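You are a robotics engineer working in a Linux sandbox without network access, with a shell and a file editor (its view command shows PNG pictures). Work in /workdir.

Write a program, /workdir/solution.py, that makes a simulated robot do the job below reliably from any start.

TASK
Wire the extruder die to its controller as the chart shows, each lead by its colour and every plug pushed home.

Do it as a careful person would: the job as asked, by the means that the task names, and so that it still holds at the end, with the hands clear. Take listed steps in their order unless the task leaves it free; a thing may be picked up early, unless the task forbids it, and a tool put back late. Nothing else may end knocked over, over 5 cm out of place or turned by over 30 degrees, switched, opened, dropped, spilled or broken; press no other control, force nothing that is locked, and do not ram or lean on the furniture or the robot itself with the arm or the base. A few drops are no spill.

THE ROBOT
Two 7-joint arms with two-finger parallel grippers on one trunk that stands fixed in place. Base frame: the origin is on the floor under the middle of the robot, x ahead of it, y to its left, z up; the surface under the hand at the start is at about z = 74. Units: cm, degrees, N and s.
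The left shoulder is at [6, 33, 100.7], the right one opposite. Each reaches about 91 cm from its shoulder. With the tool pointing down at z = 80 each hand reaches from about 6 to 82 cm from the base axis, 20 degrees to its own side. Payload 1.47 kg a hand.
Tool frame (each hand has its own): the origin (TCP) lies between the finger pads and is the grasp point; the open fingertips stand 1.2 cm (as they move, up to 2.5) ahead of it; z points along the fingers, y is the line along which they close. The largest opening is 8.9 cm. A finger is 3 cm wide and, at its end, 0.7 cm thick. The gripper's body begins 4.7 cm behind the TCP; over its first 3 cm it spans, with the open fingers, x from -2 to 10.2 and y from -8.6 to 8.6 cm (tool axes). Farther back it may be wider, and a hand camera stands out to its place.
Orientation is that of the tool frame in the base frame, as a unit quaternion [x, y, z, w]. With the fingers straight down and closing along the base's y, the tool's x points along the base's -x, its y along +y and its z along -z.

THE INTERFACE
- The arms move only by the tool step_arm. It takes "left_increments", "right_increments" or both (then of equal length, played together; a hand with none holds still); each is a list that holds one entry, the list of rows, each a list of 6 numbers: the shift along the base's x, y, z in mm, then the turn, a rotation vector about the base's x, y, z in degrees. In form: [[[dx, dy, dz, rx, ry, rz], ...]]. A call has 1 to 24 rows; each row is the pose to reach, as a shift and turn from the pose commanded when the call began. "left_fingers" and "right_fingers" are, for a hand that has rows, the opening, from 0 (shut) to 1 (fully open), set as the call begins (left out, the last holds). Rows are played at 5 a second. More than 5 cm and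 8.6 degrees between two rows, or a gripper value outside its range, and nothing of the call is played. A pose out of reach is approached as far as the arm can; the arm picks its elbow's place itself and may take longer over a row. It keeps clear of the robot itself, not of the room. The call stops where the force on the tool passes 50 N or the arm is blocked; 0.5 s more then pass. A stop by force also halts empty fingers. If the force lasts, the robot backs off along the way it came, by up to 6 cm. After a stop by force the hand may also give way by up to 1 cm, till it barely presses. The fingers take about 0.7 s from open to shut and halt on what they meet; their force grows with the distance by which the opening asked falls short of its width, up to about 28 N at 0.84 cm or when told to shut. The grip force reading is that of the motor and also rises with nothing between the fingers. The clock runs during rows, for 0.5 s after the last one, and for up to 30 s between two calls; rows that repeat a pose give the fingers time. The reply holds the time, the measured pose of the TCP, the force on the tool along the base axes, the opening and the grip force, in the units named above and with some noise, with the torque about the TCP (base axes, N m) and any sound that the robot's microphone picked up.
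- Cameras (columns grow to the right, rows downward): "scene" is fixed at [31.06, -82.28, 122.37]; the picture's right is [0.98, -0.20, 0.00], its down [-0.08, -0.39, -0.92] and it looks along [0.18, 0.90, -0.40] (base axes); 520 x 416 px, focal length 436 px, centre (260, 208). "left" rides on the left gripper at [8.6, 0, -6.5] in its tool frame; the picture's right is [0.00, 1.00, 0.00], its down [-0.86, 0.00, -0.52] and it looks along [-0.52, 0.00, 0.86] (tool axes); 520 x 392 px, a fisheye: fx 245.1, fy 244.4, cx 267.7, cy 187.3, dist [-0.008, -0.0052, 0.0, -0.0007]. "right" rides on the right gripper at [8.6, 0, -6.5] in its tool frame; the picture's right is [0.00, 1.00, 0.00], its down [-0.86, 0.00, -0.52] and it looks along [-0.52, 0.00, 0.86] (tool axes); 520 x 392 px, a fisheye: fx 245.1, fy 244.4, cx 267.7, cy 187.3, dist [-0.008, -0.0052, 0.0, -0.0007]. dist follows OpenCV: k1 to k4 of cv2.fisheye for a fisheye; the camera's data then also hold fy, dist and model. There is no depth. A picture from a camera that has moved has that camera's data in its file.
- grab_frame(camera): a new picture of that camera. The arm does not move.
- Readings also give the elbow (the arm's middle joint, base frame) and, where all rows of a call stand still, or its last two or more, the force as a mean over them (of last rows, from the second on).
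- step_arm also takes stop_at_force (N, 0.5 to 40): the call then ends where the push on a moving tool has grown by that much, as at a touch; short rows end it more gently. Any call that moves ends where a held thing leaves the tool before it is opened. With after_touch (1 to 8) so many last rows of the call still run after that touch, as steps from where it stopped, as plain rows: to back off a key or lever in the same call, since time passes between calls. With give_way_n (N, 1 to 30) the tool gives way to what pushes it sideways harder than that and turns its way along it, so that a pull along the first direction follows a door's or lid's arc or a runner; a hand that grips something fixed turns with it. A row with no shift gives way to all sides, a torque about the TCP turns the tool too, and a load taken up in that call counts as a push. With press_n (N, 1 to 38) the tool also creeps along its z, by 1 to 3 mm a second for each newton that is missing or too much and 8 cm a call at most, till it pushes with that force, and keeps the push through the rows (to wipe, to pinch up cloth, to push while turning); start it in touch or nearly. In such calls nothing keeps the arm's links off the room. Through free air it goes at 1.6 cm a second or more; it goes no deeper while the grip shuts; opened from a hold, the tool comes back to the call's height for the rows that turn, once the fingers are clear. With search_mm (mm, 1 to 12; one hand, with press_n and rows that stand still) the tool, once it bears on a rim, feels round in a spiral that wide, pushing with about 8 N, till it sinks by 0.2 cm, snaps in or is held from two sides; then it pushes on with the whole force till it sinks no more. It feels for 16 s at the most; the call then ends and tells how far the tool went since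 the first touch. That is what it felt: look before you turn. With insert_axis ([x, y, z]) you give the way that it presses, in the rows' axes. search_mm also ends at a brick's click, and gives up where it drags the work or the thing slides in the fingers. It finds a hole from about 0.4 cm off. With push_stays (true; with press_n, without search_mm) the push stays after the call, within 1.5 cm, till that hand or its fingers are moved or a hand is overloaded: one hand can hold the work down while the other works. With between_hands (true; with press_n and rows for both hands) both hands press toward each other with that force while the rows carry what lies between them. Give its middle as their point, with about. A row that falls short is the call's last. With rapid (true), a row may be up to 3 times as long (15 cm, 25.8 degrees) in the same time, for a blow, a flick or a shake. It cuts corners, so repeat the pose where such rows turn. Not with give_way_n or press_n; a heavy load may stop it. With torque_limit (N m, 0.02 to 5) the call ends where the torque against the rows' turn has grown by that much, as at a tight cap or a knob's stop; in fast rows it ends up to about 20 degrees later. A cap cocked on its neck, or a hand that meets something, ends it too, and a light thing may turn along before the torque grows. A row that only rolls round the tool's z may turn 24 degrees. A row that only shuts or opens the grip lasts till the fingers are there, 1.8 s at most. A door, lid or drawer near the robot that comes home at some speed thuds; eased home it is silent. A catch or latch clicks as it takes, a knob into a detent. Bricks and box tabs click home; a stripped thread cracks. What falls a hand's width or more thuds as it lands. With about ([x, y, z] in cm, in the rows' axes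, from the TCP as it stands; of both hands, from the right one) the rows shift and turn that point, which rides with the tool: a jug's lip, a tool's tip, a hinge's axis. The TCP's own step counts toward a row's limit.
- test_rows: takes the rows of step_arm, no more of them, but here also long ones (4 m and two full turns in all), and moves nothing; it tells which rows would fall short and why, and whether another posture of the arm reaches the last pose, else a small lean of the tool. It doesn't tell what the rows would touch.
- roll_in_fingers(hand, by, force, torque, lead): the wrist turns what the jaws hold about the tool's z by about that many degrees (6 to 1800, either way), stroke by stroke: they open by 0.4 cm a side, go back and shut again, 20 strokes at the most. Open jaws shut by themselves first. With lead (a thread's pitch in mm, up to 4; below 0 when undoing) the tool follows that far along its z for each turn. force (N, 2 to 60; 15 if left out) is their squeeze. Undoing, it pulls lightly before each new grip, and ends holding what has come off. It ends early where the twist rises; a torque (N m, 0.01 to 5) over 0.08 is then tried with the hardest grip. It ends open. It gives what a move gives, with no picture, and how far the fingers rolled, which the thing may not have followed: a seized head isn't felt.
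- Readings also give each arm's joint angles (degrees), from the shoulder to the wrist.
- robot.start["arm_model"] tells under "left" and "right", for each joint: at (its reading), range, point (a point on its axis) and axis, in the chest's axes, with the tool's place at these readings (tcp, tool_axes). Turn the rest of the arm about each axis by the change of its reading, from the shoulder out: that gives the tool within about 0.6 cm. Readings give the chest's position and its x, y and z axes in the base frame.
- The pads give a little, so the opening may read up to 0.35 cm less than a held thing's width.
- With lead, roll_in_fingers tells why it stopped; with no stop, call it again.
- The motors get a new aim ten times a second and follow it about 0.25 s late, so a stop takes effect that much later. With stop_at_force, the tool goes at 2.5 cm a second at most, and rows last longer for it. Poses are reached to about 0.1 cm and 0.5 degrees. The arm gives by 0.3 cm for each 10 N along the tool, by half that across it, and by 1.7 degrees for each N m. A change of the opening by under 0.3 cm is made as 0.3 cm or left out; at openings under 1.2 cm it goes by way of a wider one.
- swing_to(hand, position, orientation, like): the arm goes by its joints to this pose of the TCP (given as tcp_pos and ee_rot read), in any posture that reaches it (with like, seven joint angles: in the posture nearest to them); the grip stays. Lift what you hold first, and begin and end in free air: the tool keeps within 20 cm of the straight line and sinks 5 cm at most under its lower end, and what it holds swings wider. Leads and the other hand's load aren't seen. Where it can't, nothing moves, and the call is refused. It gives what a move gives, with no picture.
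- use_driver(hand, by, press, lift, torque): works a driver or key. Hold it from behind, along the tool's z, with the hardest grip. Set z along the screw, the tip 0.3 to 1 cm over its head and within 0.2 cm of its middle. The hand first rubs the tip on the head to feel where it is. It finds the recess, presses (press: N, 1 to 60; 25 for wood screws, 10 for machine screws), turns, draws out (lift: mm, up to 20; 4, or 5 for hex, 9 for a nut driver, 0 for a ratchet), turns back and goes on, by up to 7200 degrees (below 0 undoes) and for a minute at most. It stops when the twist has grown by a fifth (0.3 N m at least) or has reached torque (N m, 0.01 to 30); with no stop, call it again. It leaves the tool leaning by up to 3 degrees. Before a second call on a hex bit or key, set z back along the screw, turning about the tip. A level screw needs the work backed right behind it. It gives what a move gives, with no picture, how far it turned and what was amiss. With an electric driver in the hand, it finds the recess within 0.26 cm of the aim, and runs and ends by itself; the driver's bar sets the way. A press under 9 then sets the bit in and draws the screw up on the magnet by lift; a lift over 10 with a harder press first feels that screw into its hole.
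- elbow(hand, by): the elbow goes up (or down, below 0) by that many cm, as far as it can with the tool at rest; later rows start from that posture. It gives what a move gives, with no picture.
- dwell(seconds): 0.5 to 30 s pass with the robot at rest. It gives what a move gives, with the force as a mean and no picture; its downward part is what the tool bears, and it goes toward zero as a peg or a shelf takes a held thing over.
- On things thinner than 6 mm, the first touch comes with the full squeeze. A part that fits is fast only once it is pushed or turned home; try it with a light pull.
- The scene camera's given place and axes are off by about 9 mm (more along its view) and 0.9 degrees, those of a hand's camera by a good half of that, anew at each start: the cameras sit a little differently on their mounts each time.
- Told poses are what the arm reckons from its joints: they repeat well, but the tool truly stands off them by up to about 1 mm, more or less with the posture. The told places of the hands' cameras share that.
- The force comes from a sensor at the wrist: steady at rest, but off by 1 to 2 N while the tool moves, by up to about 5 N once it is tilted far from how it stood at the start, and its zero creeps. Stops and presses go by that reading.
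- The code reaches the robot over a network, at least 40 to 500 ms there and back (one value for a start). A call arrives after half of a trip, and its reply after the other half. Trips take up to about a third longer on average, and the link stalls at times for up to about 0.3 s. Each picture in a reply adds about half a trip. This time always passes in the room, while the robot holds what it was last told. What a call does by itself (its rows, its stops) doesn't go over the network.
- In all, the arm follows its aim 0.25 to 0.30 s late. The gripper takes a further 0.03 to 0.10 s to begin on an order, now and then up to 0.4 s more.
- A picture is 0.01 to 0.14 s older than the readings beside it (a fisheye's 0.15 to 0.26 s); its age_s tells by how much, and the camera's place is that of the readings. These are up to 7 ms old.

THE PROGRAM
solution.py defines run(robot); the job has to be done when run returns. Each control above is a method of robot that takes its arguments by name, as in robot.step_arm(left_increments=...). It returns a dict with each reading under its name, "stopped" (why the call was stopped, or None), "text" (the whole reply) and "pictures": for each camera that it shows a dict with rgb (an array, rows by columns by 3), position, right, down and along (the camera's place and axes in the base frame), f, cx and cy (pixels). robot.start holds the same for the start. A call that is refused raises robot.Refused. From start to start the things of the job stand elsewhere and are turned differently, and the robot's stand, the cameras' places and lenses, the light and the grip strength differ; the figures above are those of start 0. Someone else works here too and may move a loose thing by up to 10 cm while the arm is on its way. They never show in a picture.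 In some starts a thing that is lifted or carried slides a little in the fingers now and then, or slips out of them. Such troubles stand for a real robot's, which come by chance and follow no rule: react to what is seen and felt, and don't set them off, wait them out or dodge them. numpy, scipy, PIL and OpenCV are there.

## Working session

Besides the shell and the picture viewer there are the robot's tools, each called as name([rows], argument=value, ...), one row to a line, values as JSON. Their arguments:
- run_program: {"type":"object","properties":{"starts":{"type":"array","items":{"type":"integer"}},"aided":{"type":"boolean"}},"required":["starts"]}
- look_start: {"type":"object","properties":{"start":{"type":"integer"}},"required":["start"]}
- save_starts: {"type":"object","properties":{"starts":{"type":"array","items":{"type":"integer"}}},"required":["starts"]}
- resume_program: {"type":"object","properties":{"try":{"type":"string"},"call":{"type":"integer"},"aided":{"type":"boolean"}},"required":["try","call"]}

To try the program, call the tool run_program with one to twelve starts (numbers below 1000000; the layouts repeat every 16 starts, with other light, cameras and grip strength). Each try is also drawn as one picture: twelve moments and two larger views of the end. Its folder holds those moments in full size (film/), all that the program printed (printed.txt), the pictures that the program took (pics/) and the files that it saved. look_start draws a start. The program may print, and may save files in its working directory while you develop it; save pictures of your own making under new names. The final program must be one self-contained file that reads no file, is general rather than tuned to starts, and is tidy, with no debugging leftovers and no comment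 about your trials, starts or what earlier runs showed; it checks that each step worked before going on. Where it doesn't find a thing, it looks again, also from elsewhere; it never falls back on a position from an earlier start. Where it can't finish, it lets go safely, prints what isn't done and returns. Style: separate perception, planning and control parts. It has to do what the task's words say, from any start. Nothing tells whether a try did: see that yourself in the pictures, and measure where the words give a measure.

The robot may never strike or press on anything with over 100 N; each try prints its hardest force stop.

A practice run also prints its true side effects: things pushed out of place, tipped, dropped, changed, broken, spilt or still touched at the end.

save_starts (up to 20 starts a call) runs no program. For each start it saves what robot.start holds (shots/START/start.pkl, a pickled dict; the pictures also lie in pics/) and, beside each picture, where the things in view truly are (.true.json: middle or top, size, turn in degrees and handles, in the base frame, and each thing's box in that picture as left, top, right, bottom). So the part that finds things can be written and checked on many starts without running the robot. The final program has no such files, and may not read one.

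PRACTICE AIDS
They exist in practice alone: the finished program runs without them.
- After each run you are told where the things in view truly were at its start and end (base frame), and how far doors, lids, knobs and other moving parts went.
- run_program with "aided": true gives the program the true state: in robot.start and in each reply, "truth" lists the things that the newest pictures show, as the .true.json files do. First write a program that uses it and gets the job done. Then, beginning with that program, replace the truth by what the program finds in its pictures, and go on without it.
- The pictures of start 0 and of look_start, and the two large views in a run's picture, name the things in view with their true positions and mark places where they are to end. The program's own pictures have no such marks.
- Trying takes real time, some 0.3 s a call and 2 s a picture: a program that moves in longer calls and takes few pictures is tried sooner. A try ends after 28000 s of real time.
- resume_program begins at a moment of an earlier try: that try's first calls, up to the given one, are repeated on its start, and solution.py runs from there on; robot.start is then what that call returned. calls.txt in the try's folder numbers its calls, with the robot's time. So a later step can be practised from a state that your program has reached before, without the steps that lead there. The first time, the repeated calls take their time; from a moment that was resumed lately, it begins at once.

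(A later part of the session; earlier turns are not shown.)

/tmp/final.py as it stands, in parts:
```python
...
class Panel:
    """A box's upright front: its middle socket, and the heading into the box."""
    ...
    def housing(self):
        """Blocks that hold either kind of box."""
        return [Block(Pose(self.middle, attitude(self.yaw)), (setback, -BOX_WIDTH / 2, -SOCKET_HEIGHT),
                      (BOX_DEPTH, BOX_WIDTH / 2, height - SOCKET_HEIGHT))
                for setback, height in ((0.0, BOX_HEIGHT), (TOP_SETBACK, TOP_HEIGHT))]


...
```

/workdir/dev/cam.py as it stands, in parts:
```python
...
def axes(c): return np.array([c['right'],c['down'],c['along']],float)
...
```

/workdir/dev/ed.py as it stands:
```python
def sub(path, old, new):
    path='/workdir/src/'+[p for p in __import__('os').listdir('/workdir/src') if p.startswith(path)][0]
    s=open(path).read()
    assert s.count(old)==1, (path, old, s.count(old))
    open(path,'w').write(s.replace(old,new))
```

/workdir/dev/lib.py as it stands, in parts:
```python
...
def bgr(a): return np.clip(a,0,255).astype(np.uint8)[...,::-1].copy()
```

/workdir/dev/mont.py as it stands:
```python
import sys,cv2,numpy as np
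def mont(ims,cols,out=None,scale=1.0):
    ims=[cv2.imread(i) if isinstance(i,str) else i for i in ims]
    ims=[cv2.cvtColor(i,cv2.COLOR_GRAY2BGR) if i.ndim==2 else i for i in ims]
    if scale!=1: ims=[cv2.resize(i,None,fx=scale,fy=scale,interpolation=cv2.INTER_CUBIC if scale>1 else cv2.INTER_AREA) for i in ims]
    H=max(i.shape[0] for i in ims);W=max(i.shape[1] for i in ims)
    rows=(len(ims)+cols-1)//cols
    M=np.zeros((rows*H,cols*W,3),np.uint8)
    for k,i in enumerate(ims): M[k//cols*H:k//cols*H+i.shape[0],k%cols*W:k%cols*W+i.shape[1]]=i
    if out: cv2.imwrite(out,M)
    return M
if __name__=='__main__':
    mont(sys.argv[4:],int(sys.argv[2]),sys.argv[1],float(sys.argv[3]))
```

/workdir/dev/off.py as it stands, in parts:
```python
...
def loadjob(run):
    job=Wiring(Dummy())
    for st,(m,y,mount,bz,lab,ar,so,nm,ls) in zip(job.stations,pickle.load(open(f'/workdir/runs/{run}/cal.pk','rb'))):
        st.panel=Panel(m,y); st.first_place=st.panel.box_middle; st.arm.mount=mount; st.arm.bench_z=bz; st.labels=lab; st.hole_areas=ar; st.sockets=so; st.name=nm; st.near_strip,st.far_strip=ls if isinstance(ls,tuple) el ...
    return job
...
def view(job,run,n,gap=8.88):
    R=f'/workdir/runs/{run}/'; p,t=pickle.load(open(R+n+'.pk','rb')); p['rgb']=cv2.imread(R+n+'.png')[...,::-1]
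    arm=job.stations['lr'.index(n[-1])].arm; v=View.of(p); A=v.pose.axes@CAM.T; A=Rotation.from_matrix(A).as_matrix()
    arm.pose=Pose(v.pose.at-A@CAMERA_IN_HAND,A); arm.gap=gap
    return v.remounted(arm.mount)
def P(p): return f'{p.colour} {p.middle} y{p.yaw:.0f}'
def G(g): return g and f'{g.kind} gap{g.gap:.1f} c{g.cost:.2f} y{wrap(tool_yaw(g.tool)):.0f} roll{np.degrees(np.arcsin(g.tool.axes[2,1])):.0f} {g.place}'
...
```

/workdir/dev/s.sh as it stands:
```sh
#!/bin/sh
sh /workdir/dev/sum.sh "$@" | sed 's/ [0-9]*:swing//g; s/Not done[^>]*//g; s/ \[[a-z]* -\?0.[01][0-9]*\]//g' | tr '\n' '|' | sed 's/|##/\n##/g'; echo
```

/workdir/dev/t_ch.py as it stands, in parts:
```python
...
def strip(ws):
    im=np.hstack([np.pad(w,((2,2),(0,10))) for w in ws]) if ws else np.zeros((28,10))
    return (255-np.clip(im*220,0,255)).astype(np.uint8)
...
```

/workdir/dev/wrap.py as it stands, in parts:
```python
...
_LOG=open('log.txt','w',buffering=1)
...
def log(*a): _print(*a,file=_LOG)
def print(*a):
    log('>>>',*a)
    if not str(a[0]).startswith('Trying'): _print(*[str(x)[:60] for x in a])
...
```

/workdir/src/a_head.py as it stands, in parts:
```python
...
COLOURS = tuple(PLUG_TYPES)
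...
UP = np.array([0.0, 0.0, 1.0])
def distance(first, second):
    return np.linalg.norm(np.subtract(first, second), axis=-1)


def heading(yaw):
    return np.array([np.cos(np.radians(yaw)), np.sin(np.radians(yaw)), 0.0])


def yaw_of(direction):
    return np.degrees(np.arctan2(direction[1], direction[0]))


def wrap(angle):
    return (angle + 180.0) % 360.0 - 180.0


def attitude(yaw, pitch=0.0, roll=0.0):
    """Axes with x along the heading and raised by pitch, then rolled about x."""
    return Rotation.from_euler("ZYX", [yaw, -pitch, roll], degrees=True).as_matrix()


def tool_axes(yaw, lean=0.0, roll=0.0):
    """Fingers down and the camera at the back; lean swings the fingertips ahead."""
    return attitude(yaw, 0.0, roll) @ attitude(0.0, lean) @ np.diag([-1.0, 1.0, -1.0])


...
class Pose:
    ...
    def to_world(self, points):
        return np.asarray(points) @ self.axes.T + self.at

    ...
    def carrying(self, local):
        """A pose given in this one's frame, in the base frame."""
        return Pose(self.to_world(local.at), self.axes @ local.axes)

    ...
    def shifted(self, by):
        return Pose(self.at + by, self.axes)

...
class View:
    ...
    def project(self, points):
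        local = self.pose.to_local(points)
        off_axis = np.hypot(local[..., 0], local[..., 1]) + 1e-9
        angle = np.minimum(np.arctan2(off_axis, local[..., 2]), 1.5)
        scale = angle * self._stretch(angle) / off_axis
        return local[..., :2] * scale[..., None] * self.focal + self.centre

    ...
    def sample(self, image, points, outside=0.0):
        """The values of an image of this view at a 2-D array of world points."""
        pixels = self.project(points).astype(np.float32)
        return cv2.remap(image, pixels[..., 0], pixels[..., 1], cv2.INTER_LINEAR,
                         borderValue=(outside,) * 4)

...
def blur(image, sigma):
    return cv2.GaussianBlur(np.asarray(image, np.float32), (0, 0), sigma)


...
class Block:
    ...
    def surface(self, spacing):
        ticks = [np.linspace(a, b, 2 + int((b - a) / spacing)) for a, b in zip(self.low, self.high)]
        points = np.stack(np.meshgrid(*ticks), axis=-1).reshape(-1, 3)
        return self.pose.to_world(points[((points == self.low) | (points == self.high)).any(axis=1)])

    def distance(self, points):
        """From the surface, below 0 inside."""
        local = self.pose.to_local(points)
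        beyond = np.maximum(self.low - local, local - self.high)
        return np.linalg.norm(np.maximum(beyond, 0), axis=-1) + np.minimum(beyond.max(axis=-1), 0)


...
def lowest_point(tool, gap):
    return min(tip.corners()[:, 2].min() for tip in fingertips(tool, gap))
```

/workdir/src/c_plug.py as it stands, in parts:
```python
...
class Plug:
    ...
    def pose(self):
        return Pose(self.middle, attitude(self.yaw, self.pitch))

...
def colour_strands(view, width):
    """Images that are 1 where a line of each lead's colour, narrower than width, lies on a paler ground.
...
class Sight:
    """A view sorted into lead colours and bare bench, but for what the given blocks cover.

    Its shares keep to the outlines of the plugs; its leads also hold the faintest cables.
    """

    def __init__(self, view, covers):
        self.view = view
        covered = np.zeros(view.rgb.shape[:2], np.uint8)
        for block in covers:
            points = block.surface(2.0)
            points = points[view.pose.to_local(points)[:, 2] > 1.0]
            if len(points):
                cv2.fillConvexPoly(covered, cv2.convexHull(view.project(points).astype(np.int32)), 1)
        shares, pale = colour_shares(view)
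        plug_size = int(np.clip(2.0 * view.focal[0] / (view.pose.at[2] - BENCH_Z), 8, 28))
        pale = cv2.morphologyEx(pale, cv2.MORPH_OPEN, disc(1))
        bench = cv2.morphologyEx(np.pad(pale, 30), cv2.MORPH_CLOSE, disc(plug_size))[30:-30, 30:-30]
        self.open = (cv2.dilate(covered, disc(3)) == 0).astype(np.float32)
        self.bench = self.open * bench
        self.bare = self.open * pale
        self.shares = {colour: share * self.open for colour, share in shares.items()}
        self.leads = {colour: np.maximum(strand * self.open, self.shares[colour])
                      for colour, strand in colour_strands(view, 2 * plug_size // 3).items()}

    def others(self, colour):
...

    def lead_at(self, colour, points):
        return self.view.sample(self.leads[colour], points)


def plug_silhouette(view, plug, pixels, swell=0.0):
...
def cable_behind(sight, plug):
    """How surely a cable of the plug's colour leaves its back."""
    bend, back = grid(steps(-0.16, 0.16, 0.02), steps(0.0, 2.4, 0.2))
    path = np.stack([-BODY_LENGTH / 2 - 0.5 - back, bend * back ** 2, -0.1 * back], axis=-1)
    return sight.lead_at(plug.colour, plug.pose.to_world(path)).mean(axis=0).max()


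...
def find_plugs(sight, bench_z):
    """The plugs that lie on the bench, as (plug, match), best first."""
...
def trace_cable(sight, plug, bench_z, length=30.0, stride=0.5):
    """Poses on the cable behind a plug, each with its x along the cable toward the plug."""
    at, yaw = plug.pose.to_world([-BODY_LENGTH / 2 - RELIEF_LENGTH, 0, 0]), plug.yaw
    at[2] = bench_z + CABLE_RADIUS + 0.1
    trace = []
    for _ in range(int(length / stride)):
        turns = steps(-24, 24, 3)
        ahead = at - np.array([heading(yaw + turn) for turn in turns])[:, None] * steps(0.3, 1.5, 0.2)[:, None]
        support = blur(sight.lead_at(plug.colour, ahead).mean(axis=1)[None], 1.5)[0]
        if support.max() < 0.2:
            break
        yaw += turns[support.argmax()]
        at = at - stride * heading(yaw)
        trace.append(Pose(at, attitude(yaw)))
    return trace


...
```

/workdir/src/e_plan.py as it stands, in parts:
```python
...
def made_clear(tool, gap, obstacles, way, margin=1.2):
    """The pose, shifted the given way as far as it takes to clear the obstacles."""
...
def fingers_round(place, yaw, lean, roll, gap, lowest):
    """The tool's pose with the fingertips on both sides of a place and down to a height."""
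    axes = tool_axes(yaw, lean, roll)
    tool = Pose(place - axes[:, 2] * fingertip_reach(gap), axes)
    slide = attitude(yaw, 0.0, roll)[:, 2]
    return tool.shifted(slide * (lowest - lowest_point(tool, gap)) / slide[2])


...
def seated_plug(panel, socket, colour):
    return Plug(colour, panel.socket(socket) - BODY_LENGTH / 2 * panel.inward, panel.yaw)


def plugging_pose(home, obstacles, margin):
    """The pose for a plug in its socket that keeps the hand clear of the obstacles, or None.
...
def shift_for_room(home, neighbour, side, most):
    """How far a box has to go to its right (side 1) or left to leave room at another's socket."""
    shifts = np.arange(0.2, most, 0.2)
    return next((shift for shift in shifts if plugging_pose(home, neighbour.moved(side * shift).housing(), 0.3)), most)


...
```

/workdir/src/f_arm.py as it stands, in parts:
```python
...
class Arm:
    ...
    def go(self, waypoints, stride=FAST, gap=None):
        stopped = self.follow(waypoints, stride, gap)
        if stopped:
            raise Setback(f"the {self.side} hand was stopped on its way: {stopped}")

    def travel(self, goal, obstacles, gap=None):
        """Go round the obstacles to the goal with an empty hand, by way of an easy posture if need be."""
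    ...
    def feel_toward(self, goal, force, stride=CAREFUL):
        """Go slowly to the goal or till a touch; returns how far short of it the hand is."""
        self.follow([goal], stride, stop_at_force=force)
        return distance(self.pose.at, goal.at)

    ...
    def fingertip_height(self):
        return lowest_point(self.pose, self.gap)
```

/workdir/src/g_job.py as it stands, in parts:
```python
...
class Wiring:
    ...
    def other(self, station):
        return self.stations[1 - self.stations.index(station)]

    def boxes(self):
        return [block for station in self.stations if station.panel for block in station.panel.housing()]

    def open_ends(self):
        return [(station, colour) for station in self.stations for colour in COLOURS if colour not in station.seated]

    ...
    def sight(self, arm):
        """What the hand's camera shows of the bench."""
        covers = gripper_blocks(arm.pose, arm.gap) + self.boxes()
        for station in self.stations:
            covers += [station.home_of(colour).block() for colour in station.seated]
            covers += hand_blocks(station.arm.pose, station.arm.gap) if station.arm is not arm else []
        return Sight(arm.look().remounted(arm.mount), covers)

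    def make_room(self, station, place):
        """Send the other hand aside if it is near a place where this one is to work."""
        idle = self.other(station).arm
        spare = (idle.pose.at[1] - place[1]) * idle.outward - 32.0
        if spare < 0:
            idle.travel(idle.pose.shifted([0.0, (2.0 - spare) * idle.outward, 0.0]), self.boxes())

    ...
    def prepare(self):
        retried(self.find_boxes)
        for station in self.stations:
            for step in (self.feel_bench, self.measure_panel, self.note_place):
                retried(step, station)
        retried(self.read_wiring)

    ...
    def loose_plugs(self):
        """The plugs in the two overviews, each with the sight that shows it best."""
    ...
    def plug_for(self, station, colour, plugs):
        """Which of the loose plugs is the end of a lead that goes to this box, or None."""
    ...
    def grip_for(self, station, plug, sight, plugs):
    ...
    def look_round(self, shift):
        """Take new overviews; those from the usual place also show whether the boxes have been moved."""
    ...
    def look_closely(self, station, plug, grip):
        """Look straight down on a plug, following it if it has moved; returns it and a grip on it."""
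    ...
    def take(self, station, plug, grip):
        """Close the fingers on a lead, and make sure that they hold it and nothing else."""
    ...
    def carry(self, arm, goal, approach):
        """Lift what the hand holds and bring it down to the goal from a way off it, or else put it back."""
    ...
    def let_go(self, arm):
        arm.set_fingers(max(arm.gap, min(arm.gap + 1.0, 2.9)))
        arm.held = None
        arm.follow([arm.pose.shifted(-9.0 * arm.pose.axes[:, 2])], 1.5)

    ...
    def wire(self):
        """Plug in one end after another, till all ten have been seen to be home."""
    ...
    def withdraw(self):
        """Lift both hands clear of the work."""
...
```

```bash
cd /workdir/dev && cat lib.py | head -12; cat > t_mc.py <<'EOF'
from lib import *
import collections
rng=np.random.default_rng(0); C=collections.Counter()
def panel(c,yaw): return Panel(np.array([*c,78.9])-6.5*heading(yaw),yaw)
N=0
while N<500:
    j=rng.uniform(-2.7,2.7,(2,2)); y=rng.normal(0,[9,8]).clip(-22,22)
    d=panel(np.array([66,15.3])+j[0],y[0]); c=panel(np.array([66,-15.3])+j[1],y[1])
    gap=d.housing()[0].distance(c.housing()[0].surface(0.5)).min()
    if gap<0.5: continue
    N+=1
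    hd=seated_plug(d,4,'blue'); hc=seated_plug(c,0,'black')
    a=plugging_pose(hd,c.housing(),0.25) is None; b=plugging_pose(hc,d.housing(),0.25) is None
    if a:
        s=shift_for_room(hd,c,1,4.1); C['die blocked']+=1; C['  needs>=4']+=s>=4
        if s>=4: print('die',y.round(),(j[0]-j[1]).round(1),round(gap,1),shift_for_room(hd,c,1,9))
    if b: C['ctl blocked']+=1; print('ctl',y.round(),(j[0]-j[1]).round(1),round(gap,1))
    r=plugging_pose(hc,d.housing(),0.3)
    if r is not None: C['roll%d'%abs(round(np.degrees(np.arcsin(r.axes[2,1]))))]+=1
print(C)
EOF
time python3 t_mc.py
```

```text
import sys,glob,pickle,json,time,os
sys.path.insert(0,'/workdir/dev')
from mont import mont
SRC=''.join(open(f).read() for f in sorted(glob.glob('/workdir/src/*.py')))
open('/tmp/sol.py','w').write(SRC); sys.path.insert(0,'/tmp')
from sol import *
import sol
np.set_printoptions(precision=2,suppress=True,linewidth=200)
def V(path): return View.of(pickle.load(open(path,'rb'))[0])
def bgr(a): return np.clip(a,0,255).astype(np.uint8)[...,::-1].copy()
die [22. -9.] [ 2.2 -4.3] 1.7 5.000000000000001
Counter({'roll0': 490, 'die blocked': 14, 'roll12': 7, 'roll24': 3, '  needs>=4': np.int64(1)})
real	0m3.802s
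user	0m3.739s
sys	0m0.188s
```

```bash
cd /workdir && cp solution.py bak/final_033.py && cat dev/exp.sh && cat dev/x_edge.py | head -50
```

```text
#!/bin/sh
# dev/exp.sh file : solution = src + wrap + helpers + file (defines exp(job,robot))
cd /workdir; cat src/*.py dev/wrap.py > solution.py
cat >> solution.py <<'EOT'
def loadjob(robot,run):
    job=Wiring(robot)
    for st,(m,y,mount,bz,lab,ar,so,nm,ls) in zip(job.stations,_pk.load(open(f'/workdir/runs/{run}/cal.pk','rb'))):
        st.panel=Panel(m,y); st.first_place=st.panel.box_middle; st.arm.mount=mount; st.arm.bench_z=bz; st.labels=lab; st.hole_areas=ar; st.sockets=so; st.name=nm; st.near_strip,st.far_strip=ls if isinstance(ls,tuple) else (ls,ls)
    return job
def _run(robot): exp(robot)
EOT
cat $1 >> solution.py; python3 -m py_compile solution.py && echo built exp
def exp(robot):
    job=loadjob(robot,'030_start157'); L,R=job.stations
    L.seated=['blue','green','red']; R.seated=['blue','green']
    for st in job.stations: st.overview=job.sight(st.arm)
    plug=Plug('red',np.array([41.0,11.2,74.62]),-123.0)
    job.attempt(job.deal_with,R,plug,exact_grip(plug,2.6),False)
    job.inspect(R)
```

```bash
cd /workdir && cat > dev/x_scr.py <<'EOF'
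def scramble(job,rng):
    mid=np.mean([s.panel.middle for s in job.stations],axis=0)
    for colour in rng.permutation(COLOURS)[:4]:
        colour=str(colour); tilt=rng.uniform(-12,12); c=mid+[-rng.uniform(5,17),rng.uniform(-9,9),0]; c[2]=74
        for st in job.stations:
            arm=st.arm
            try:
                job.look_round((0,0)); plugs=job.loose_plugs(); job.loose=[p for p,_ in plugs]
                end=job.plug_for(st,colour,plugs)
                if not end: continue
                job.make_room(st,end[0].middle)
                plug,grip=job.look_closely(st,end[0],job.grip_for(st,*end,job.loose))
                if grip.kind not in('exact','body'): continue
                job.take(st,plug,grip)
                yaw=90*arm.outward+tilt; spot=c+24.0*heading(yaw); yaw+=rng.uniform(-8,8)
                held=arm.pose.carrying(arm.held); turn=wrap(yaw-yaw_of(held.axes[:,0]))
                t=Pose(arm.pose.at,attitude(turn)@arm.pose.axes); sh=spot-t.to_world(arm.held.at)
                want=t.shifted([*sh[:2],arm.bench_z+0.35-lowest_point(t,arm.gap)])
                down=made_clear(want,arm.gap+1.1,job.boxes(),-0.5*st.panel.inward,0.6)
                job.make_room(st,down.at)
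                job.carry(arm,down.shifted(1.2*UP),2.5*UP); arm.feel_toward(down,3.0)
                lying=arm.pose.to_world(arm.held.at); job.let_go(arm)
                room=st.panel.housing()[0].distance(lying)-2.2
                d=min(distance(want.at,down.at)+rng.uniform(0,2),room)
                if distance(want.at,down.at)>0.4 and d>0.7:
                    p=fingers_round(lying-2.6*st.panel.inward,st.panel.yaw,25.0,0.0,0.0,arm.bench_z+0.55)
                    arm.travel(p.shifted(6*UP),job.boxes(),0.0); arm.feel_toward(p,3.0,0.5)
                    arm.feel_toward(p.shifted((d+0.6)*st.panel.inward),4.0,0.4)
                    arm.go([p,p.shifted(8*UP)],1.5)
            except Setback as e:
                log('scramble setback',e)
                if arm.held is not None or arm.fingertip_height()<arm.bench_z+8: job.let_go(arm)
    for st in job.stations: st.setbacks,st.moves=dict.fromkeys(COLOURS,0),dict.fromkeys(COLOURS,0)
    job.tried_grips.clear(); job.phantoms.clear()
def exp(robot):
    job=Wiring(robot)
    try:
        job.prepare()
        scramble(job,np.random.default_rng(int(np.sum(robot.start['pictures']['scene']['rgb'],dtype=np.int64))))
        _LOG.seek(0); _LOG.truncate(); log('>>> SCRAMBLED',robot.n)
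        job.wire()
    except Setback as setback:
        print(f"Stopping: {setback}.")
    job.withdraw()
    for station,colour in job.open_ends(): print(f"Not done: {colour} {station.name}")
EOF
sh dev/exp.sh dev/x_scr.py
```

```text
built exp
```

run_program(starts=[1000,1001,1002,1003], aided=true)

```text
start 1000: the program ran to its end; ended at 904 s after 423 calls; force stops 1, the hardest at 50 N; side effects: none; picture: runs/036_start1000/film.png
truly, at the start (base frame, cm): yellow lead middle [33.7, 8.4, 74.2]; yellow plug middle [34.5, 34.7, 74.6], turned -2.0 degrees; yellow plug middle [32.9, -17.9, 74.6], turned 178.0 degrees; red lead middle [38.7, 0.9, 74.3]; red plug middle [33.8, 26.5, 74.6], turned 11.0 degrees; red plug middle [43.6, -24.7, 74.6], turned -169.0 degrees; blue lead middle [45.5, 15.2, 74.2]; blue plug middle [45.6, 41.2, 74.6], turned 0.0 degrees; blue plug middle [45.4, -10.9, 74.6], turned 180.0 degrees; green lead middle [55.0, 18.3, 74.3]; green plug middle [58.1, 43.9, 74.6], turned -8.0 degrees; green plug middle [51.6, -7.2, 74.6], turned 175.0 degrees; black lead middle [54.7, 6.3, 74.2]; black plug middle [54.4, 31.5, 74.6], turned -9.0 degrees; black plug middle [54.8, -18.9, 74.6], turned -180.0 degrees; heater controller middle [68.2, -3.1, 81.2], turned -79.0 degrees
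truly, at the end (base frame, cm): yellow lead middle [50.0, 8.8, 76.1]; yellow plug middle [60.9, 23.8, 78.9], turned -93.0 degrees; yellow plug middle [60.7, -4.5, 78.9], turned -79.0 degrees; red lead middle [50.7, 16.5, 76.5]; red plug middle [61.3, 35.7, 78.8], turned -92.0 degrees; red plug middle [59.7, -0.6, 78.9], turned -80.0 degrees; blue lead middle [50.7, 4.2, 76.0]; blue plug middle [60.4, 19.8, 78.9], turned -92.0 degrees; blue plug middle [61.9, -12.4, 78.9], turned -80.0 degrees; green lead middle [53.8, 11.2, 76.0]; green plug middle [61.4, 31.7, 78.9], turned -93.0 degrees; green plug middle [61.4, -8.4, 78.9], turned -80.0 degrees; black lead middle [49.3, 16.3, 76.0]; black plug middle [60.9, 27.8, 78.9], turned -94.0 degrees; black plug middle [59.0, 3.3, 78.9], turned -79.0 degrees; heater controller middle [68.2, -3.1, 81.2], turned -79.0 degrees

start 1001: the program ran to its end; ended at 1372 s after 678 calls; force stops 0; side effects: none; picture: runs/036_start1001/film.png
truly, at the start (base frame, cm): yellow lead middle [30.1, 14.5, 74.2]; yellow plug middle [27.0, 40.6, 74.6], turned 7.0 degrees; yellow plug middle [33.1, -11.6, 74.6], turned -173.0 degrees; red lead middle [49.8, 20.5, 74.5]; red plug middle [46.8, 45.9, 74.6], turned 1.0 degrees; red plug middle [52.5, -4.9, 74.6], turned 177.0 degrees; blue lead middle [48.2, 17.9, 74.2]; blue plug middle [54.2, 43.2, 74.6], turned -13.0 degrees; blue plug middle [42.3, -7.5, 74.6], turned 167.0 degrees; green lead middle [45.8, 8.3, 74.3]; green plug middle [45.3, 34.6, 74.6], turned 0.0 degrees; green plug middle [45.6, -18.0, 74.6], turned -180.0 degrees; black lead middle [51.6, 8.4, 74.4]; black plug middle [51.4, 34.3, 74.8], turned 7.0 degrees; black plug middle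 [50.3, -17.5, 74.6], turned 179.0 degrees; heater controller middle [62.3, -8.7, 81.2], turned -90.0 degrees
truly, at the end (base frame, cm): yellow lead middle [43.9, 3.9, 76.3]; yellow plug middle [58.2, 16.7, 78.9], turned -87.0 degrees; yellow plug middle [54.8, -8.4, 78.9], turned -91.0 degrees; red lead middle [46.2, 14.4, 75.3]; red plug middle [57.3, 28.7, 78.9], turned -86.0 degrees; red plug middle [58.0, 4.0, 74.6], turned -77.0 degrees; blue lead middle [45.4, 1.0, 76.3]; blue plug middle [58.1, 12.8, 78.9], turned -87.0 degrees; blue plug middle [54.3, -16.4, 78.9], turned -92.0 degrees; green lead middle [39.0, 11.0, 75.2]; green plug middle [57.8, 24.8, 78.9], turned -87.0 degrees; green plug middle [25.7, -7.8, 74.7], turned -161.0 degrees; black lead middle [44.0, 9.6, 77.3]; black plug middle [57.7, 20.7, 78.9], turned 93.0 degrees; black plug middle [54.7, -0.5, 78.9], turned 42.0 degrees; heater controller middle [62.5, -8.6, 81.2], turned -91.0 degrees
Not done: red controller
Not done: green controller

start 1002: the program ran to its end; ended at 1003 s after 442 calls; force stops 0; side effects: none; picture: runs/036_start1002/film.png
truly, at the start (base frame, cm): yellow lead middle [48.4, 12.1, 74.2]; yellow plug middle [48.7, 38.3, 74.6], turned -1.0 degrees; yellow plug middle [48.1, -14.3, 74.6], turned 179.0 degrees; red lead middle [44.5, 6.4, 74.2]; red plug middle [45.4, 32.4, 74.6], turned -2.0 degrees; red plug middle [43.5, -19.7, 74.6], turned 178.0 degrees; blue lead middle [59.7, 23.1, 74.3]; blue plug middle [61.2, 48.9, 74.6], turned -4.0 degrees; blue plug middle [61.2, -2.7, 74.6], turned -169.0 degrees; green lead middle [57.9, 5.2, 74.3]; green plug middle [62.7, 29.9, 74.6], turned -21.0 degrees; green plug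 middle [54.8, -20.1, 74.6], turned 171.0 degrees; black lead middle [64.6, 5.3, 74.2]; black plug middle [66.6, 31.3, 74.6], turned -4.0 degrees; black plug middle [62.8, -20.7, 74.6], turned 176.0 degrees
truly, at the end (base frame, cm): yellow lead middle [58.3, 13.2, 76.2]; yellow plug middle [72.6, 27.7, 78.9], turned -74.0 degrees; yellow plug middle [68.1, 0.0, 78.9], turned -87.0 degrees; red lead middle [59.4, 19.3, 76.1]; red plug middle [69.1, 39.2, 78.9], turned -74.0 degrees; red plug middle [67.7, 4.0, 78.9], turned -87.0 degrees; blue lead middle [61.0, 9.8, 76.1]; blue plug middle [73.4, 23.8, 78.9], turned -74.0 degrees; blue plug middle [68.2, -8.0, 78.9], turned -88.0 degrees; green lead middle [59.9, 15.3, 76.3]; green plug middle [70.4, 35.4, 78.9], turned -74.0 degrees; green plug middle [68.3, -4.0, 78.9], turned -88.0 degrees; black lead middle [59.2, 15.0, 76.3]; black plug middle [71.3, 31.5, 78.9], turned -73.0 degrees; black plug middle [67.5, 7.9, 78.9], turned -87.0 degrees; heater controller middle [75.8, 0.3, 81.2], turned -87.0 degrees

start 1003: the program ran to its end; ended at 1248 s after 547 calls; force stops 0; side effects: none; picture: runs/036_start1003/film.png
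truly, at the start (base frame, cm): yellow lead middle [38.0, -7.8, 74.2]; yellow plug middle [36.5, 18.5, 74.6], turned 3.0 degrees; yellow plug middle [39.5, -34.0, 74.6], turned -177.0 degrees; red lead middle [43.1, 11.8, 74.2]; red plug middle [44.9, 37.8, 74.6], turned -4.0 degrees; red plug middle [41.3, -14.3, 74.6], turned 176.0 degrees; blue lead middle [50.8, -4.8, 74.3]; blue plug middle [47.0, 21.0, 74.7], turned 9.0 degrees; blue plug middle [54.5, -30.6, 74.6], turned -172.0 degrees; green lead middle [46.9, 3.1, 74.2]; green plug middle [51.6, 28.9, 74.6], turned -10.0 degrees; green plug middle [42.2, -22.8, 74.6], turned 170.0 degrees; black lead middle [56.0, 7.6, 74.2]; black plug middle [58.7, 33.6, 74.6], turned -6.0 degrees; black plug middle [53.5, -18.3, 74.6], turned 174.0 degrees; extruder die middle [67.1, 15.1, 85.7], turned -91.0 degrees
truly, at the end (base frame, cm): yellow lead middle [46.5, -1.9, 76.2]; yellow plug middle [59.3, 11.3, 78.9], turned -92.0 degrees; yellow plug middle [57.9, -15.4, 78.9], turned -88.0 degrees; red lead middle [48.2, 6.0, 76.2]; red plug middle [59.4, 23.2, 78.9], turned -90.0 degrees; red plug middle [57.5, -11.3, 78.9], turned -89.0 degrees; blue lead middle [48.7, -8.7, 76.0]; blue plug middle [59.0, 7.3, 78.9], turned -91.0 degrees; blue plug middle [58.0, -23.3, 78.9], turned -88.0 degrees; green lead middle [49.5, 0.0, 76.3]; green plug middle [59.5, 19.2, 78.9], turned -91.0 degrees; green plug middle [58.0, -19.3, 78.9], turned -89.0 degrees; black lead middle [46.3, 5.4, 76.0]; black plug middle [59.2, 15.3, 78.9], turned -92.0 degrees; black plug middle [57.4, -7.4, 78.9], turned -88.0 degrees; heater controller middle [65.6, -15.1, 81.2], turned -88.0 degrees
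```

```bash
cd /workdir; sh dev/s.sh 036_start1000 036_start1001 036_start1002 036_start1003; grep -n -i "force" runs/036_start1000/calls.txt | head -5 | cut -c1-250
```

```text
## 036_start1000|< SCRAMBLED 162>|166 c gre 52,-7 y-99 OK |183 d yel 50,35 y69 WAY body(c1.35 r0) lay43,34|199 d blu 53,34 y69 (nosink) OK |217 c blu 48,-13 y-84 WAY cable(c6.22 r0) <221 something is under the fingers at the blue plug.>|227 c blu 47,-13 y-85 WAY cable(c6.65 r0) <231 something is under the fingers at the blue plug.>|237 d bla 49,28 y92 OK |252 d gre 56,35 y76 OK |267 c red 54,-16 y-48 WAY body(c1.54 r0) lay52,-16|283 c bla 56,-17 y-79 OK |299 c red 52,-17 y-47 (nosink) OK |318 d yel 45,35 y94 WAY body(c1.95 r0) lay42,33|333 d red 47,33 y72 OK |349 c yel 46,-14 y-99 WAY body(c1.54 r0) lay43,-12|365 c blu 48,-12 y-81 OK |381 d yel 46,36 y103 OK |399 c yel 42,-15 y-125 OK |END real 1850 s, clock 904, calls 423, pics 95
## 036_start1001|< SCRAMBLED 157>|161 c red 53,-6 y-117 WAY <163 there is no room to grip the red plug.>|167 c red 53,-5 y-118 WAY <169 there is no room to grip the red plug.>|173 c yel 47,-15 y-87 WAY body(c2.48 r0) lay35,-12|188 d red 56,32 y28 WAY cable(c3.88 r0) lay50,36|205 d bla 45,24 y35 WAY body(c2.40 r0) lay41,28|220 c bla 48,-21 y-74 WAY body(c1.35 r0) lay40,-21|235 d yel 54,34 y38 WAY body(c2.04 r-10) lay49,35|249 c red 62,5 y-58 WAY cable(c3.14 r0) <253 the right hand was stopped on its way: it fell short.>|259 c red 62,5 y-48 WAY hook(c4.10 r0)|272 d red 55,31 y17 OK 0.47,0.03,0.01|287 d gre 44,34 y85 WAY body(c1.43 r0) <291 something is under the fingers at the green plug.>|296 d gre 45,34 y84 WAY body(c1.42 r10) <300 something is under the fingers at the green plug.>|305 c blu 42,-8 y-83 WAY lay40,-6|318 c blu 40,-6 y-70 WAY lay40,-4|332 c blu 40,-5 y-64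 WAY lay40,-3|348 c bla 40,-21 y-73 OK |367 d yel 49,35 y46 OK |382 d gre 44,34 y83 OK |398 c gre 45,-18 y-92 body(c1.38 r0) lay45,-16|413 c gre 45,-16 y-92 body(c1.94 r0) lay45,-16|428 c gre 45,-16 y-91 OK |448 d blu 54,41 y69 (nosink) OK |467 c blu 40,-5 y-47 OK |483 d bla 41,28 y37 OK 0.25,0.06,0.02|499 c yel 34,-13 y-61 OK  540:heard: pop lay40,-17 550:heard: pop lay46,-19 560:heard: pop lay29,-1 570:heard: pop lay30,6 <574 ANEW>|588 c blu 46,-19 y-44 (nosink) OK |603 c yel 39,-16 y-57 OK |618 c bla 30,3 y32 (nosink) FAIL -0.09,-0.80,0.16 <638 the black plug didn't go into the controller.> lay34,-3|661 c bla 34,-3 y-16 OK  <678 > <678 >|END real 2763 s, clock 1372, calls 678, pics 154
## 036_start1002|< SCRAMBLED 176>|180 d blu 65,35 y75 OK |195 c gre 60,0 y-75 body(c2.25 r0) lay56,3|211 d bla 51,32 y104 body(c1.30 r-10) lay46,28|225 c bla 66,-17 y-78 WAY body(c1.35 r0) <229 something is under the fingers at the black plug.>|235 c bla 66,-17 y-79 WAY body(c1.54 r0) lay60,-18|251 c gre 56,2 y-69 OK |267 d gre 62,40 y73 OK |282 c blu 64,-15 y-79 WAY body(c1.23 r10) lay56,-16|297 c red 66,-13 y-67 hook(c3.10 r0)|307 c blu 56,-16 y-79 (nosink) OK |323 c red 61,-14 y-80 body(c1.93 r0) lay54,-12|339 d yel 49,38 y89 OK |354 c red 53,-13 y-95 OK |370 d red 57,39 y91 OK |385 d bla 45,30 y135 OK |401 c bla 60,-15 y-83 (nosink) OK |417 c yel 48,-14 y-91 OK |END real 1951 s, clock 1002, calls 442, pics 98
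## 036_start1003|< SCRAMBLED 167>|171 d bla 47,23 y97 body(c1.35 r0) <175 something is under the fingers at the black plug.>|180 d bla 48,23 y96 body(c1.52 r0) <184 something is under the fingers at the black plug.>|189 d bla 48,23 y96 WAY body(c1.54 r0) lay45,27|204 d blu 46,20 y84 body(c3.10 r0) <208 something is under the fingers at the blue plug.>|214 d bla 45,27 y93 (nosink) OK |233 d blu 46,20 y84 cable(c3.16 r0) lay38,15|251 c bla 41,-21 y-99 WAY body(c1.91 r-10) <255 something is under the fingers at the black plug.>|261 d blu 44,13 y36 body(c3.99 r0) <265 something is under the fingers at the blue plug.>|270 d yel 43,22 y82 WAY body(c1.35 r0) lay34,19|285 d gre 46,16 y55 WAY body(c1.54 r0) <289 something is under the fingers at the green plug.>|294 d gre 46,16 y56 WAY body(c1.60 r10) <298 something is under the fingers at the green plug.>|304 d red 44,19 y67 WAY body(c1.22 r-10) lay41,18|318 d red 41,18 y67 WAY lay41,18|331 d blu 46,13 y41 body(c3.09 r0) lay47,11|347 d blu 47,11 y33 (nosink) OK |364 c bla 41,-21 y-99 WAY body(c1.55 r-10) lay33,-18|378 c blu 55,-31 y-61 body(c1.22 r10) lay53,-33|392 d gre 46,18 y59 body(c1.12 r0) lay45,22|407 d gre 45,22 y66 OK |423 c red 44,-31 y-87 OK |439 d red 41,18 y61 (nosink) OK |455 c gre 42,-26 y-100 OK |471 c bla 34,-18 y-106 OK |490 c blu 53,-33 y-62 OK |505 d yel 35,21 y102 OK |521 c yel 38,-31 y-91 OK |END real 2392 s, clock 1248, calls 547, pics 125|
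```

```bash
cd /workdir && grep -n "limit\|stopped" runs/036_start1000/log.txt | head -5 | cut -c1-200; sed -n 1,3p runs/036_start1000/calls.txt | cut -c1-200; grep -n "passed\|50 N" runs/036_start1000/calls.txt | cut -c1-200 | head; ls runs/036_start1001/*.png | sed 's/.*\///; s/.png//' | awk '$0>="v157"' | tr '\n' ' '; cat dev/mont.py
```

```text
1 1.6 s step_arm
2 1.8 s grab_frame
3 3.7 s step_arm
v158l v161r v163r v164l v167r v169r v170l v173r v175r v186l v188r v190l v204l v205r v207l v219l v220r v222r v233l v235r v237l v248l v249r v252r v256l v259r v262r v269l v272r v274l v286l v287r v289l v295l v296r v298l v304l v305r v307r v315l v318r v320r v329l v332r v334r v345l v348r v350r v364l v367r v369l v381l v382r v384l v397l v398r v400r v411l v413r v415r v426l v428r v430r v445l v448r v450l v464l v467r v469r v480l v483r v485l v498l v499r v501r v512l v515r v517l v519r v521l v523r v526l v530r v532l v534r v536r v546r v556r v566r v577l v579l v582r v584r v586l v588r v590r v601l v603r v605r v616l v618r v621r v644r v646r v649l v651l v654r v656r v658l v661r v663r import sys,cv2,numpy as np
def mont(ims,cols,out=None,scale=1.0):
    ims=[cv2.imread(i) if isinstance(i,str) else i for i in ims]
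    ims=[cv2.cvtColor(i,cv2.COLOR_GRAY2BGR) if i.ndim==2 else i for i in ims]
    if scale!=1: ims=[cv2.resize(i,None,fx=scale,fy=scale,interpolation=cv2.INTER_CUBIC if scale>1 else cv2.INTER_AREA) for i in ims]
    H=max(i.shape[0] for i in ims);W=max(i.shape[1] for i in ims)
    rows=(len(ims)+cols-1)//cols
    M=np.zeros((rows*H,cols*W,3),np.uint8)
    for k,i in enumerate(ims): M[k//cols*H:k//cols*H+i.shape[0],k%cols*W:k%cols*W+i.shape[1]]=i
    if out: cv2.imwrite(out,M)
    return M
if __name__=='__main__':
    mont(sys.argv[4:],int(sys.argv[2]),sys.argv[1],float(sys.argv[3]))
```

```bash
cd /workdir/runs/036_start1001 && python3 ../../dev/mont.py /tmp/v.png 3 1 v161r.png v163r.png v252r.png v262r.png v515r.png v519r.png; awk '$1>=249 && $1<=268 || /NEXT|CLOSE/ && n++>=14 && n<20' log.txt | cut -c1-170 | head -30; grep -n "loose" log.txt | sed -n '8,11p;24,30p' | cut -c1-150; awk -F'F' '/^ *[0-9]+ t/{split($2,a,/[, ]/); f=sqrt(a[1]^2+a[2]^2+a[3]^2); if(f>30) print}' ../036_start1000/log.txt | cut -c1-160
```

```text
249 PIC v249r
250 t458 l n4  [ 50.1   39.29 107.04] y0 l-13.0 F0,0,-0 g 8.84 J103,-32,-87,91,-29,104,-163
251 t461 r n13 fing=0.33 [50.11  2.92 91.61] y-90 l-19.7 F0,0,1 g 2.96 J155,-31,-113,112,-18,44,-43
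252 PIC v252r
253 t465 r n14 fing=0.2 [49.57 10.71 86.33] y-44 l-2.8 F-0,-0,1 g 1.77 J175,-75,-91,84,-73,88,-57
254 t466 r n5  [49.55 -4.29 86.37] y-44 l-2.8 F-0,0,1 g 1.77 J146,-75,-85,108,-72,87,-61
255 t468 l n4 fing=1 [ 50.12  29.68 106.99] y-0 l-13.0 F0,0,-0 g 8.84 J113,-30,-87,92,-25,101,-154
256 PIC v256l
257 t470 r n8 fing=1 [ 46.67 -17.55 107.04] y-0 l-13.0 F-0,0,1 g 8.84 J138,-67,-62,91,-51,121,-113
258 swing_to right None [-58.7, 25.2, 94.2, 95.6, -17.3, 96.8, -142.3]
259 PIC v259r
=== NEXT ('controller', 'red [61.83  4.81 74.64] y-48 p-0', 'cable gap1.8 w0.44 c3.70 y-57 roll0 [50.88 14.11 76.52]', 'err [-0.03  0.31  0.04] dy-2') MAKEWAY
260 t479 l n4  [ 50.13  38.8  107.02] y-0 l-13.0 F-0,0,0 g 8.84 J104,-32,-87,91,-29,104,-163
261 t482 r n13 fing=0.33 [49.31  3.57 93.4 ] y-90 l-20.3 F0,0,1 g 2.91 J-19,23,60,112,-5,44,-50
262 PIC v262r
--- CLOSE red [61.74  4.8  74.62] y-45 p0 hook gap0.0 w0.00 c4.10 y4 roll0 [51.53 15.03 76.79] err [-0.07  0.24  0.02] dy1
263 t487 r n17 fing=0 [51.17 15.   78.31] y4 l13.9 F0,-0,1 g 0.0 J17,53,44,86,-58,54,-102
264 t489 r n7 stop=4 [51.61 15.06 76.85] y4 l14.2 F-0,0,1 g 0.0 J18,55,43,85,-58,53,-102
265 t494 r n18 stop=6 [43.47 14.47 76.78] y4 l14.0 F1,0,1 g 0.0 J17,47,44,100,-60,49,-91
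266 t496 r n9  [43.53 14.53 85.81] y4 l14.1 F-0,0,1 g 0.0 J12,39,52,100,-52,56,-98
267 t498 r n6  [43.55 -4.33 85.76] y4 l13.9 F0,0,1 g 0.0 J-33,12,72,135,-36,35,-117
268 t499 l n4 fing=1 [ 50.12  29.7  107.02] y-0 l-13.0 F-0,0,-0 g 8.84 J113,-30,-87,92,-25,102,-154
=== NEXT ('die', 'red [54.72 31.06 74.64] y17 p-0', 'exact gap2.6 w1.30 c0.00 y17 roll0 [53.67 30.74 76.94]', 'err [ 0.02 -0.26  0.04] dy1') 
--- CLOSE red [54.79 31.29 74.64] y16 p0 exact gap2.6 w1.30 c0.00 y16 roll0 [53.73 30.98 76.94] err [ 0.16 -0.06  0.04] dy0
=== NEXT ('die', 'green [44.44 33.77 74.64] y85 p-0', 'body gap2.0 w1.30 c1.51 y85 roll10 [44.9  34.63 76.85]', 'err [-0.23  0.02  0.04] dy1') MAKEWAY
125:    loose bla 40,-21,-74 | bla 41,28,57 | blu 42,-7,-103 | blu 55,43,89 | gre 44,34,111 | gre 45,-18,-92 | red 55,31,23 | red 62,5,-58 | yel 49,35
139:    loose bla 40,-21,-74 | bla 41,28,57 | blu 42,-7,-103 | blu 55,43,89 | gre 44,33,111 | gre 45,-18,-92 | red 55,31,23 | red 62,5,-48 | yel 35,-1
155:    loose bla 40,-21,-73 | bla 41,28,47 | blu 42,-8,-83 | blu 54,41,68 | gre 45,-18,-92 | gre 45,34,87 | red 55,31,17 | yel 49,34,36 | yel 35,-12,
174:    loose bla 40,-21,-72 | bla 41,28,47 | blu 42,-8,-82 | blu 54,41,68 | gre 45,-18,-92 | gre 44,34,85 | yel 49,35,36 | yel 35,-12,-104
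425:    loose bla 41,28,37 | yel 34,-13,-64
445:    loose yel 34,-13,-61
465:    loose 
470:    loose 
475:    loose 
483:    loose 
488:    loose 
```

View /tmp/v.png

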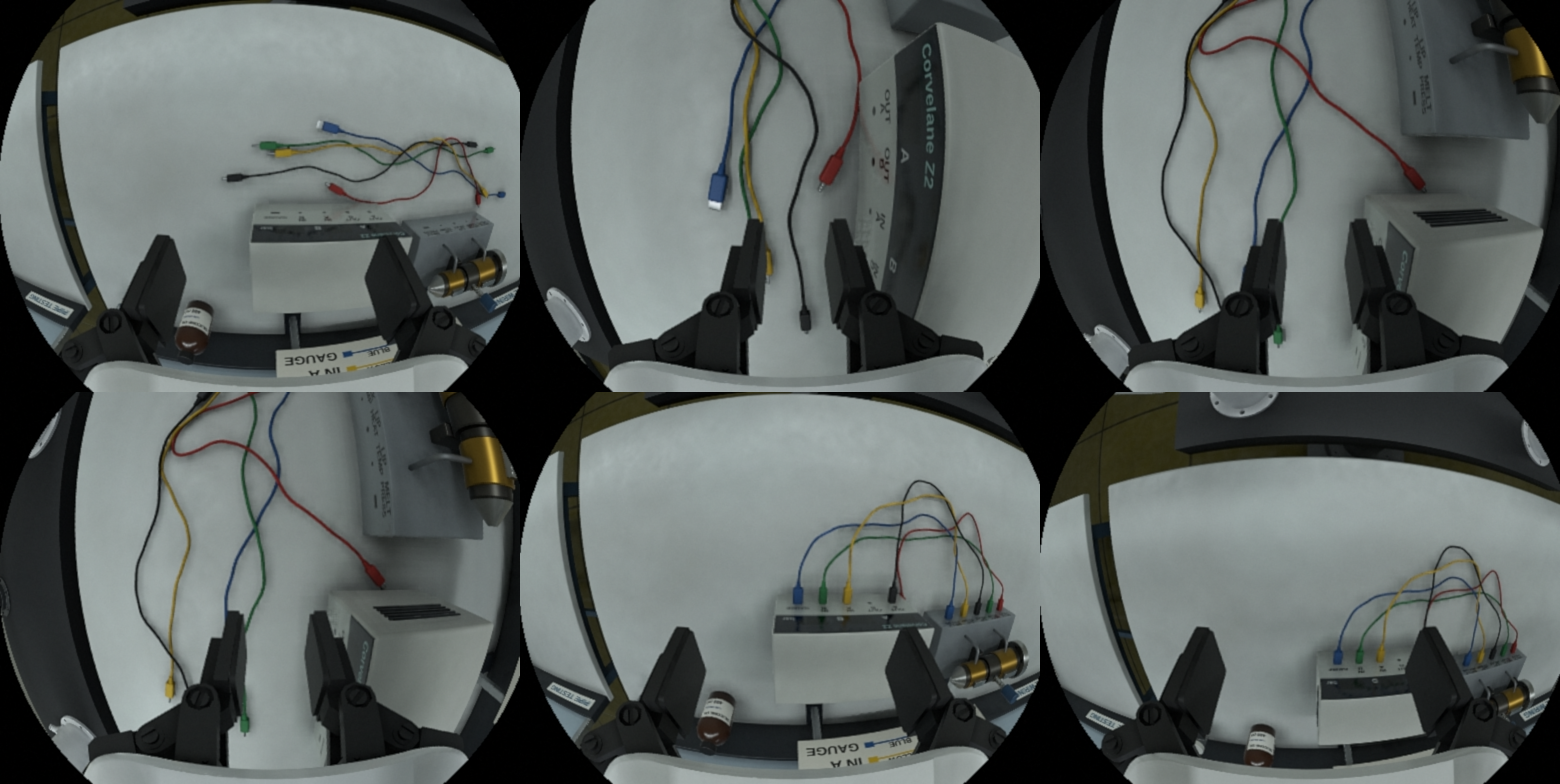

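```bash
cd /workdir/dev && cat > t_a.py <<'EOF'
from off import *
run='036_start1001'; job=loadjob(run); ims=[]
def show(n,gap):
    v=view(job,run,n,gap); st=job.stations['lr'.index(n[-1])]; m=st.arm.mount; st.arm.mount=np.zeros(6); st.arm.look=lambda:v
    job.other(st).arm.pose=Pose(np.array([50,-60*st.arm.outward,107.]),tool_axes(0))
    s=job.sight(st.arm); st.arm.mount=m
    im=bgr(v.rgb*(0.55+0.45*s.open[...,None])*1.3); ps=[p for p,_ in find_plugs(s,st.arm.bench_z)]
    for p in ps:
        if p.colour=='red':
            print(n,P(p),G(job.grip_for(st,p,s,ps)))
            for t in trace_cable(s,p,st.arm.bench_z): cv2.circle(im,tuple(map(int,v.project(t.at))),1,(255,255,0),-1)
    ims.append(im)
for n,g in (('v163r',2.9),('v269l',8.88),('v272r',8.88)): show(n,g)
mont(ims,3,'/tmp/v.png')
EOF
python3 t_a.py
```

```text
v163r red [53.21 -5.63 74.62] y-118 None
v269l red [54.72 31.06 74.64] y17 exact gap2.6 c0.00 y17 roll0 [54.24 30.92 74.53]
```

View /tmp/v.png

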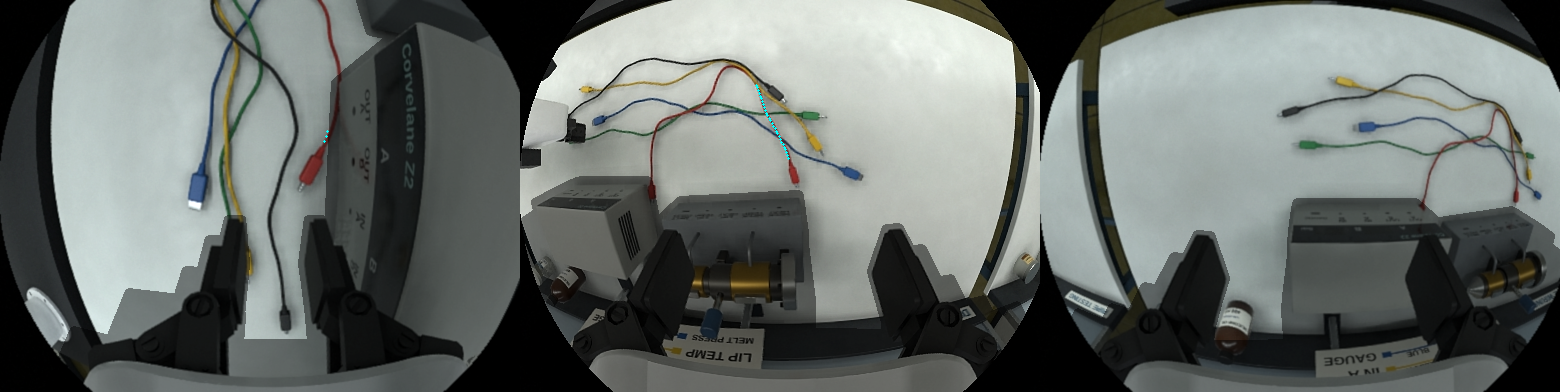

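```bash
cd /workdir && cat > /tmp/e2.py <<'EOF'
from ed import sub
sub('c','''    Its shares keep to the outlines of the plugs; its leads also hold the faintest cables.
''','''    Its shares keep to the outlines of the plugs; its leads also hold the faintest cables, and
    its strands go on where these run along a cover.
''')
sub('c','''        self.leads = {colour: np.maximum(strand * self.open, self.shares[colour])
                      for colour, strand in colour_strands(view, 2 * plug_size // 3).items()}
''','''        self.strands = {colour: np.maximum(strand, self.shares[colour])
                        for colour, strand in colour_strands(view, 2 * plug_size // 3).items()}
        self.leads = {colour: strand * self.open for colour, strand in self.strands.items()}
''')
sub('c','''
    def lead_at(self, colour, points):
        return self.view.sample(self.leads[colour], points)
''','')
sub('c','''    return sight.lead_at(plug.colour, plug.pose.to_world(path)).mean(axis=0).max()''',
'''    return sight.view.sample(sight.leads[plug.colour], plug.pose.to_world(path)).mean(axis=0).max()''')
sub('c','''blur(sight.lead_at(plug.colour, ahead).mean(axis=1)[None], 1.5)[0]''','''blur(sight.view.sample(sight.strands[plug.colour], ahead).mean(axis=1)[None], 1.5)[0]''')
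EOF
PYTHONPATH=dev python3 /tmp/e2.py; cd dev; python3 t_a.py; grep -n "lead_at\|loose_plugs\|look_round" *.py ../src/*.py | cut -c1-140; cd ..; python3 - <<'EOF'
import glob,re
for d in sorted(glob.glob('runs/03[0-6]_*')):
    try: L=open(d+'/log.txt').read().split('\n')
    except: continue
    seated=0; o=[]
    for l in L:
        if l.startswith('--- PUSH') and 'True' in l: seated+=1
        if l.startswith('    loose'):
            ps=[p.split()[0] for p in l[9:].split('|') if p.strip()]; o.append(str(len(ps)-(10-seated)))
    print(d[5:],' '.join(o))
EOF
```

```text
v163r red [53.21 -5.63 74.62] y-118 hook gap0.0 c3.74 y-90 roll36 [56.73  8.2  74.5 ]
v269l red [54.72 31.06 74.64] y17 exact gap2.6 c0.00 y17 roll0 [54.24 30.92 74.53]
t_lay.py:6:    overview(job,run,l,r); job.loose=[p for p,_ in job.loose_plugs()]
wrap.py:51:_spy(Wiring,'loose_plugs',lambda s,r:log('    loose',' | '.join(f'{p.colour[:3]} {p.middle[0]:.0f},{p.middle[1]:.0f},{p.yaw:.0f}'
x1.py:23:            P=job.loose_plugs(); e=job.plug_for(st,c,P); g=job.grip_for(st,*e,[p for p,_ in P])
x_scr.py:8:                job.look_round((0,0)); plugs=job.loose_plugs(); job.loose=[p for p,_ in plugs]
../src/g_job.py:261:    def loose_plugs(self):
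../src/g_job.py:302:    def look_round(self, shift):
../src/g_job.py:317:            self.look_round(shift)
../src/g_job.py:318:            plugs = self.loose_plugs()
030_start112 0 0 0 0 0 0 0 0 0 0 0
030_start113 0 0 0 0 0 0 0 0 0 0 0 0 0 0
030_start118 0 0 0 0 0 0 0 0 0 0 0 0 0 0
030_start120 0 0 0 0 0 0 0 0 0 0 0
030_start122 0 0 0 0 0 0 0 0 0 1 0 0 0
030_start157 0 0 0 0 0 0 0 0 0 0 0 0 0 0 0 0 1 1 1 1 1 1 1 1 1 3 1 4 4 6 6 5 4 6
031_start157 
032_start105 0 0 0 0 0 0 0 0 0 0 0 0 0 0 0
032_start123 0 0 0 0 0 0 0 0 0 0 1 0 0 1 0 1
032_start126 0 0 0 0 0 0 -1 -1 -1 0 0 0
032_start127 0 0 0 0 0 0 0 0 0 0 0 0 0 0 0 0
032_start165 0 0 0 0 0 0 0 0 0 0 0
032_start173 0 0 0 0 0 0 0 0 0 0 0 1 0 0 0
036_start1000 0 0 0 0 0 1 0 0 0 0 0 0 0 0 0 0
036_start1001 0 0 1 1 0 -1 -1 0 2 0 -1 -1 -1 -1 -1 -1 -1 -1 -1 -1 -1 -1 -1 -1 -1 -1 -1 -1 -1 -1 3 3 3 3
036_start1002 0 -1 0 0 0 0 0 0 0 0 1 0 0 0 0 0 0
036_start1003 -5 -5 -5 -2 -3 -1 -2 -1 1 0 0 0 0 0 0 0 0 0 0 0 0 0 0 0 0 0
```

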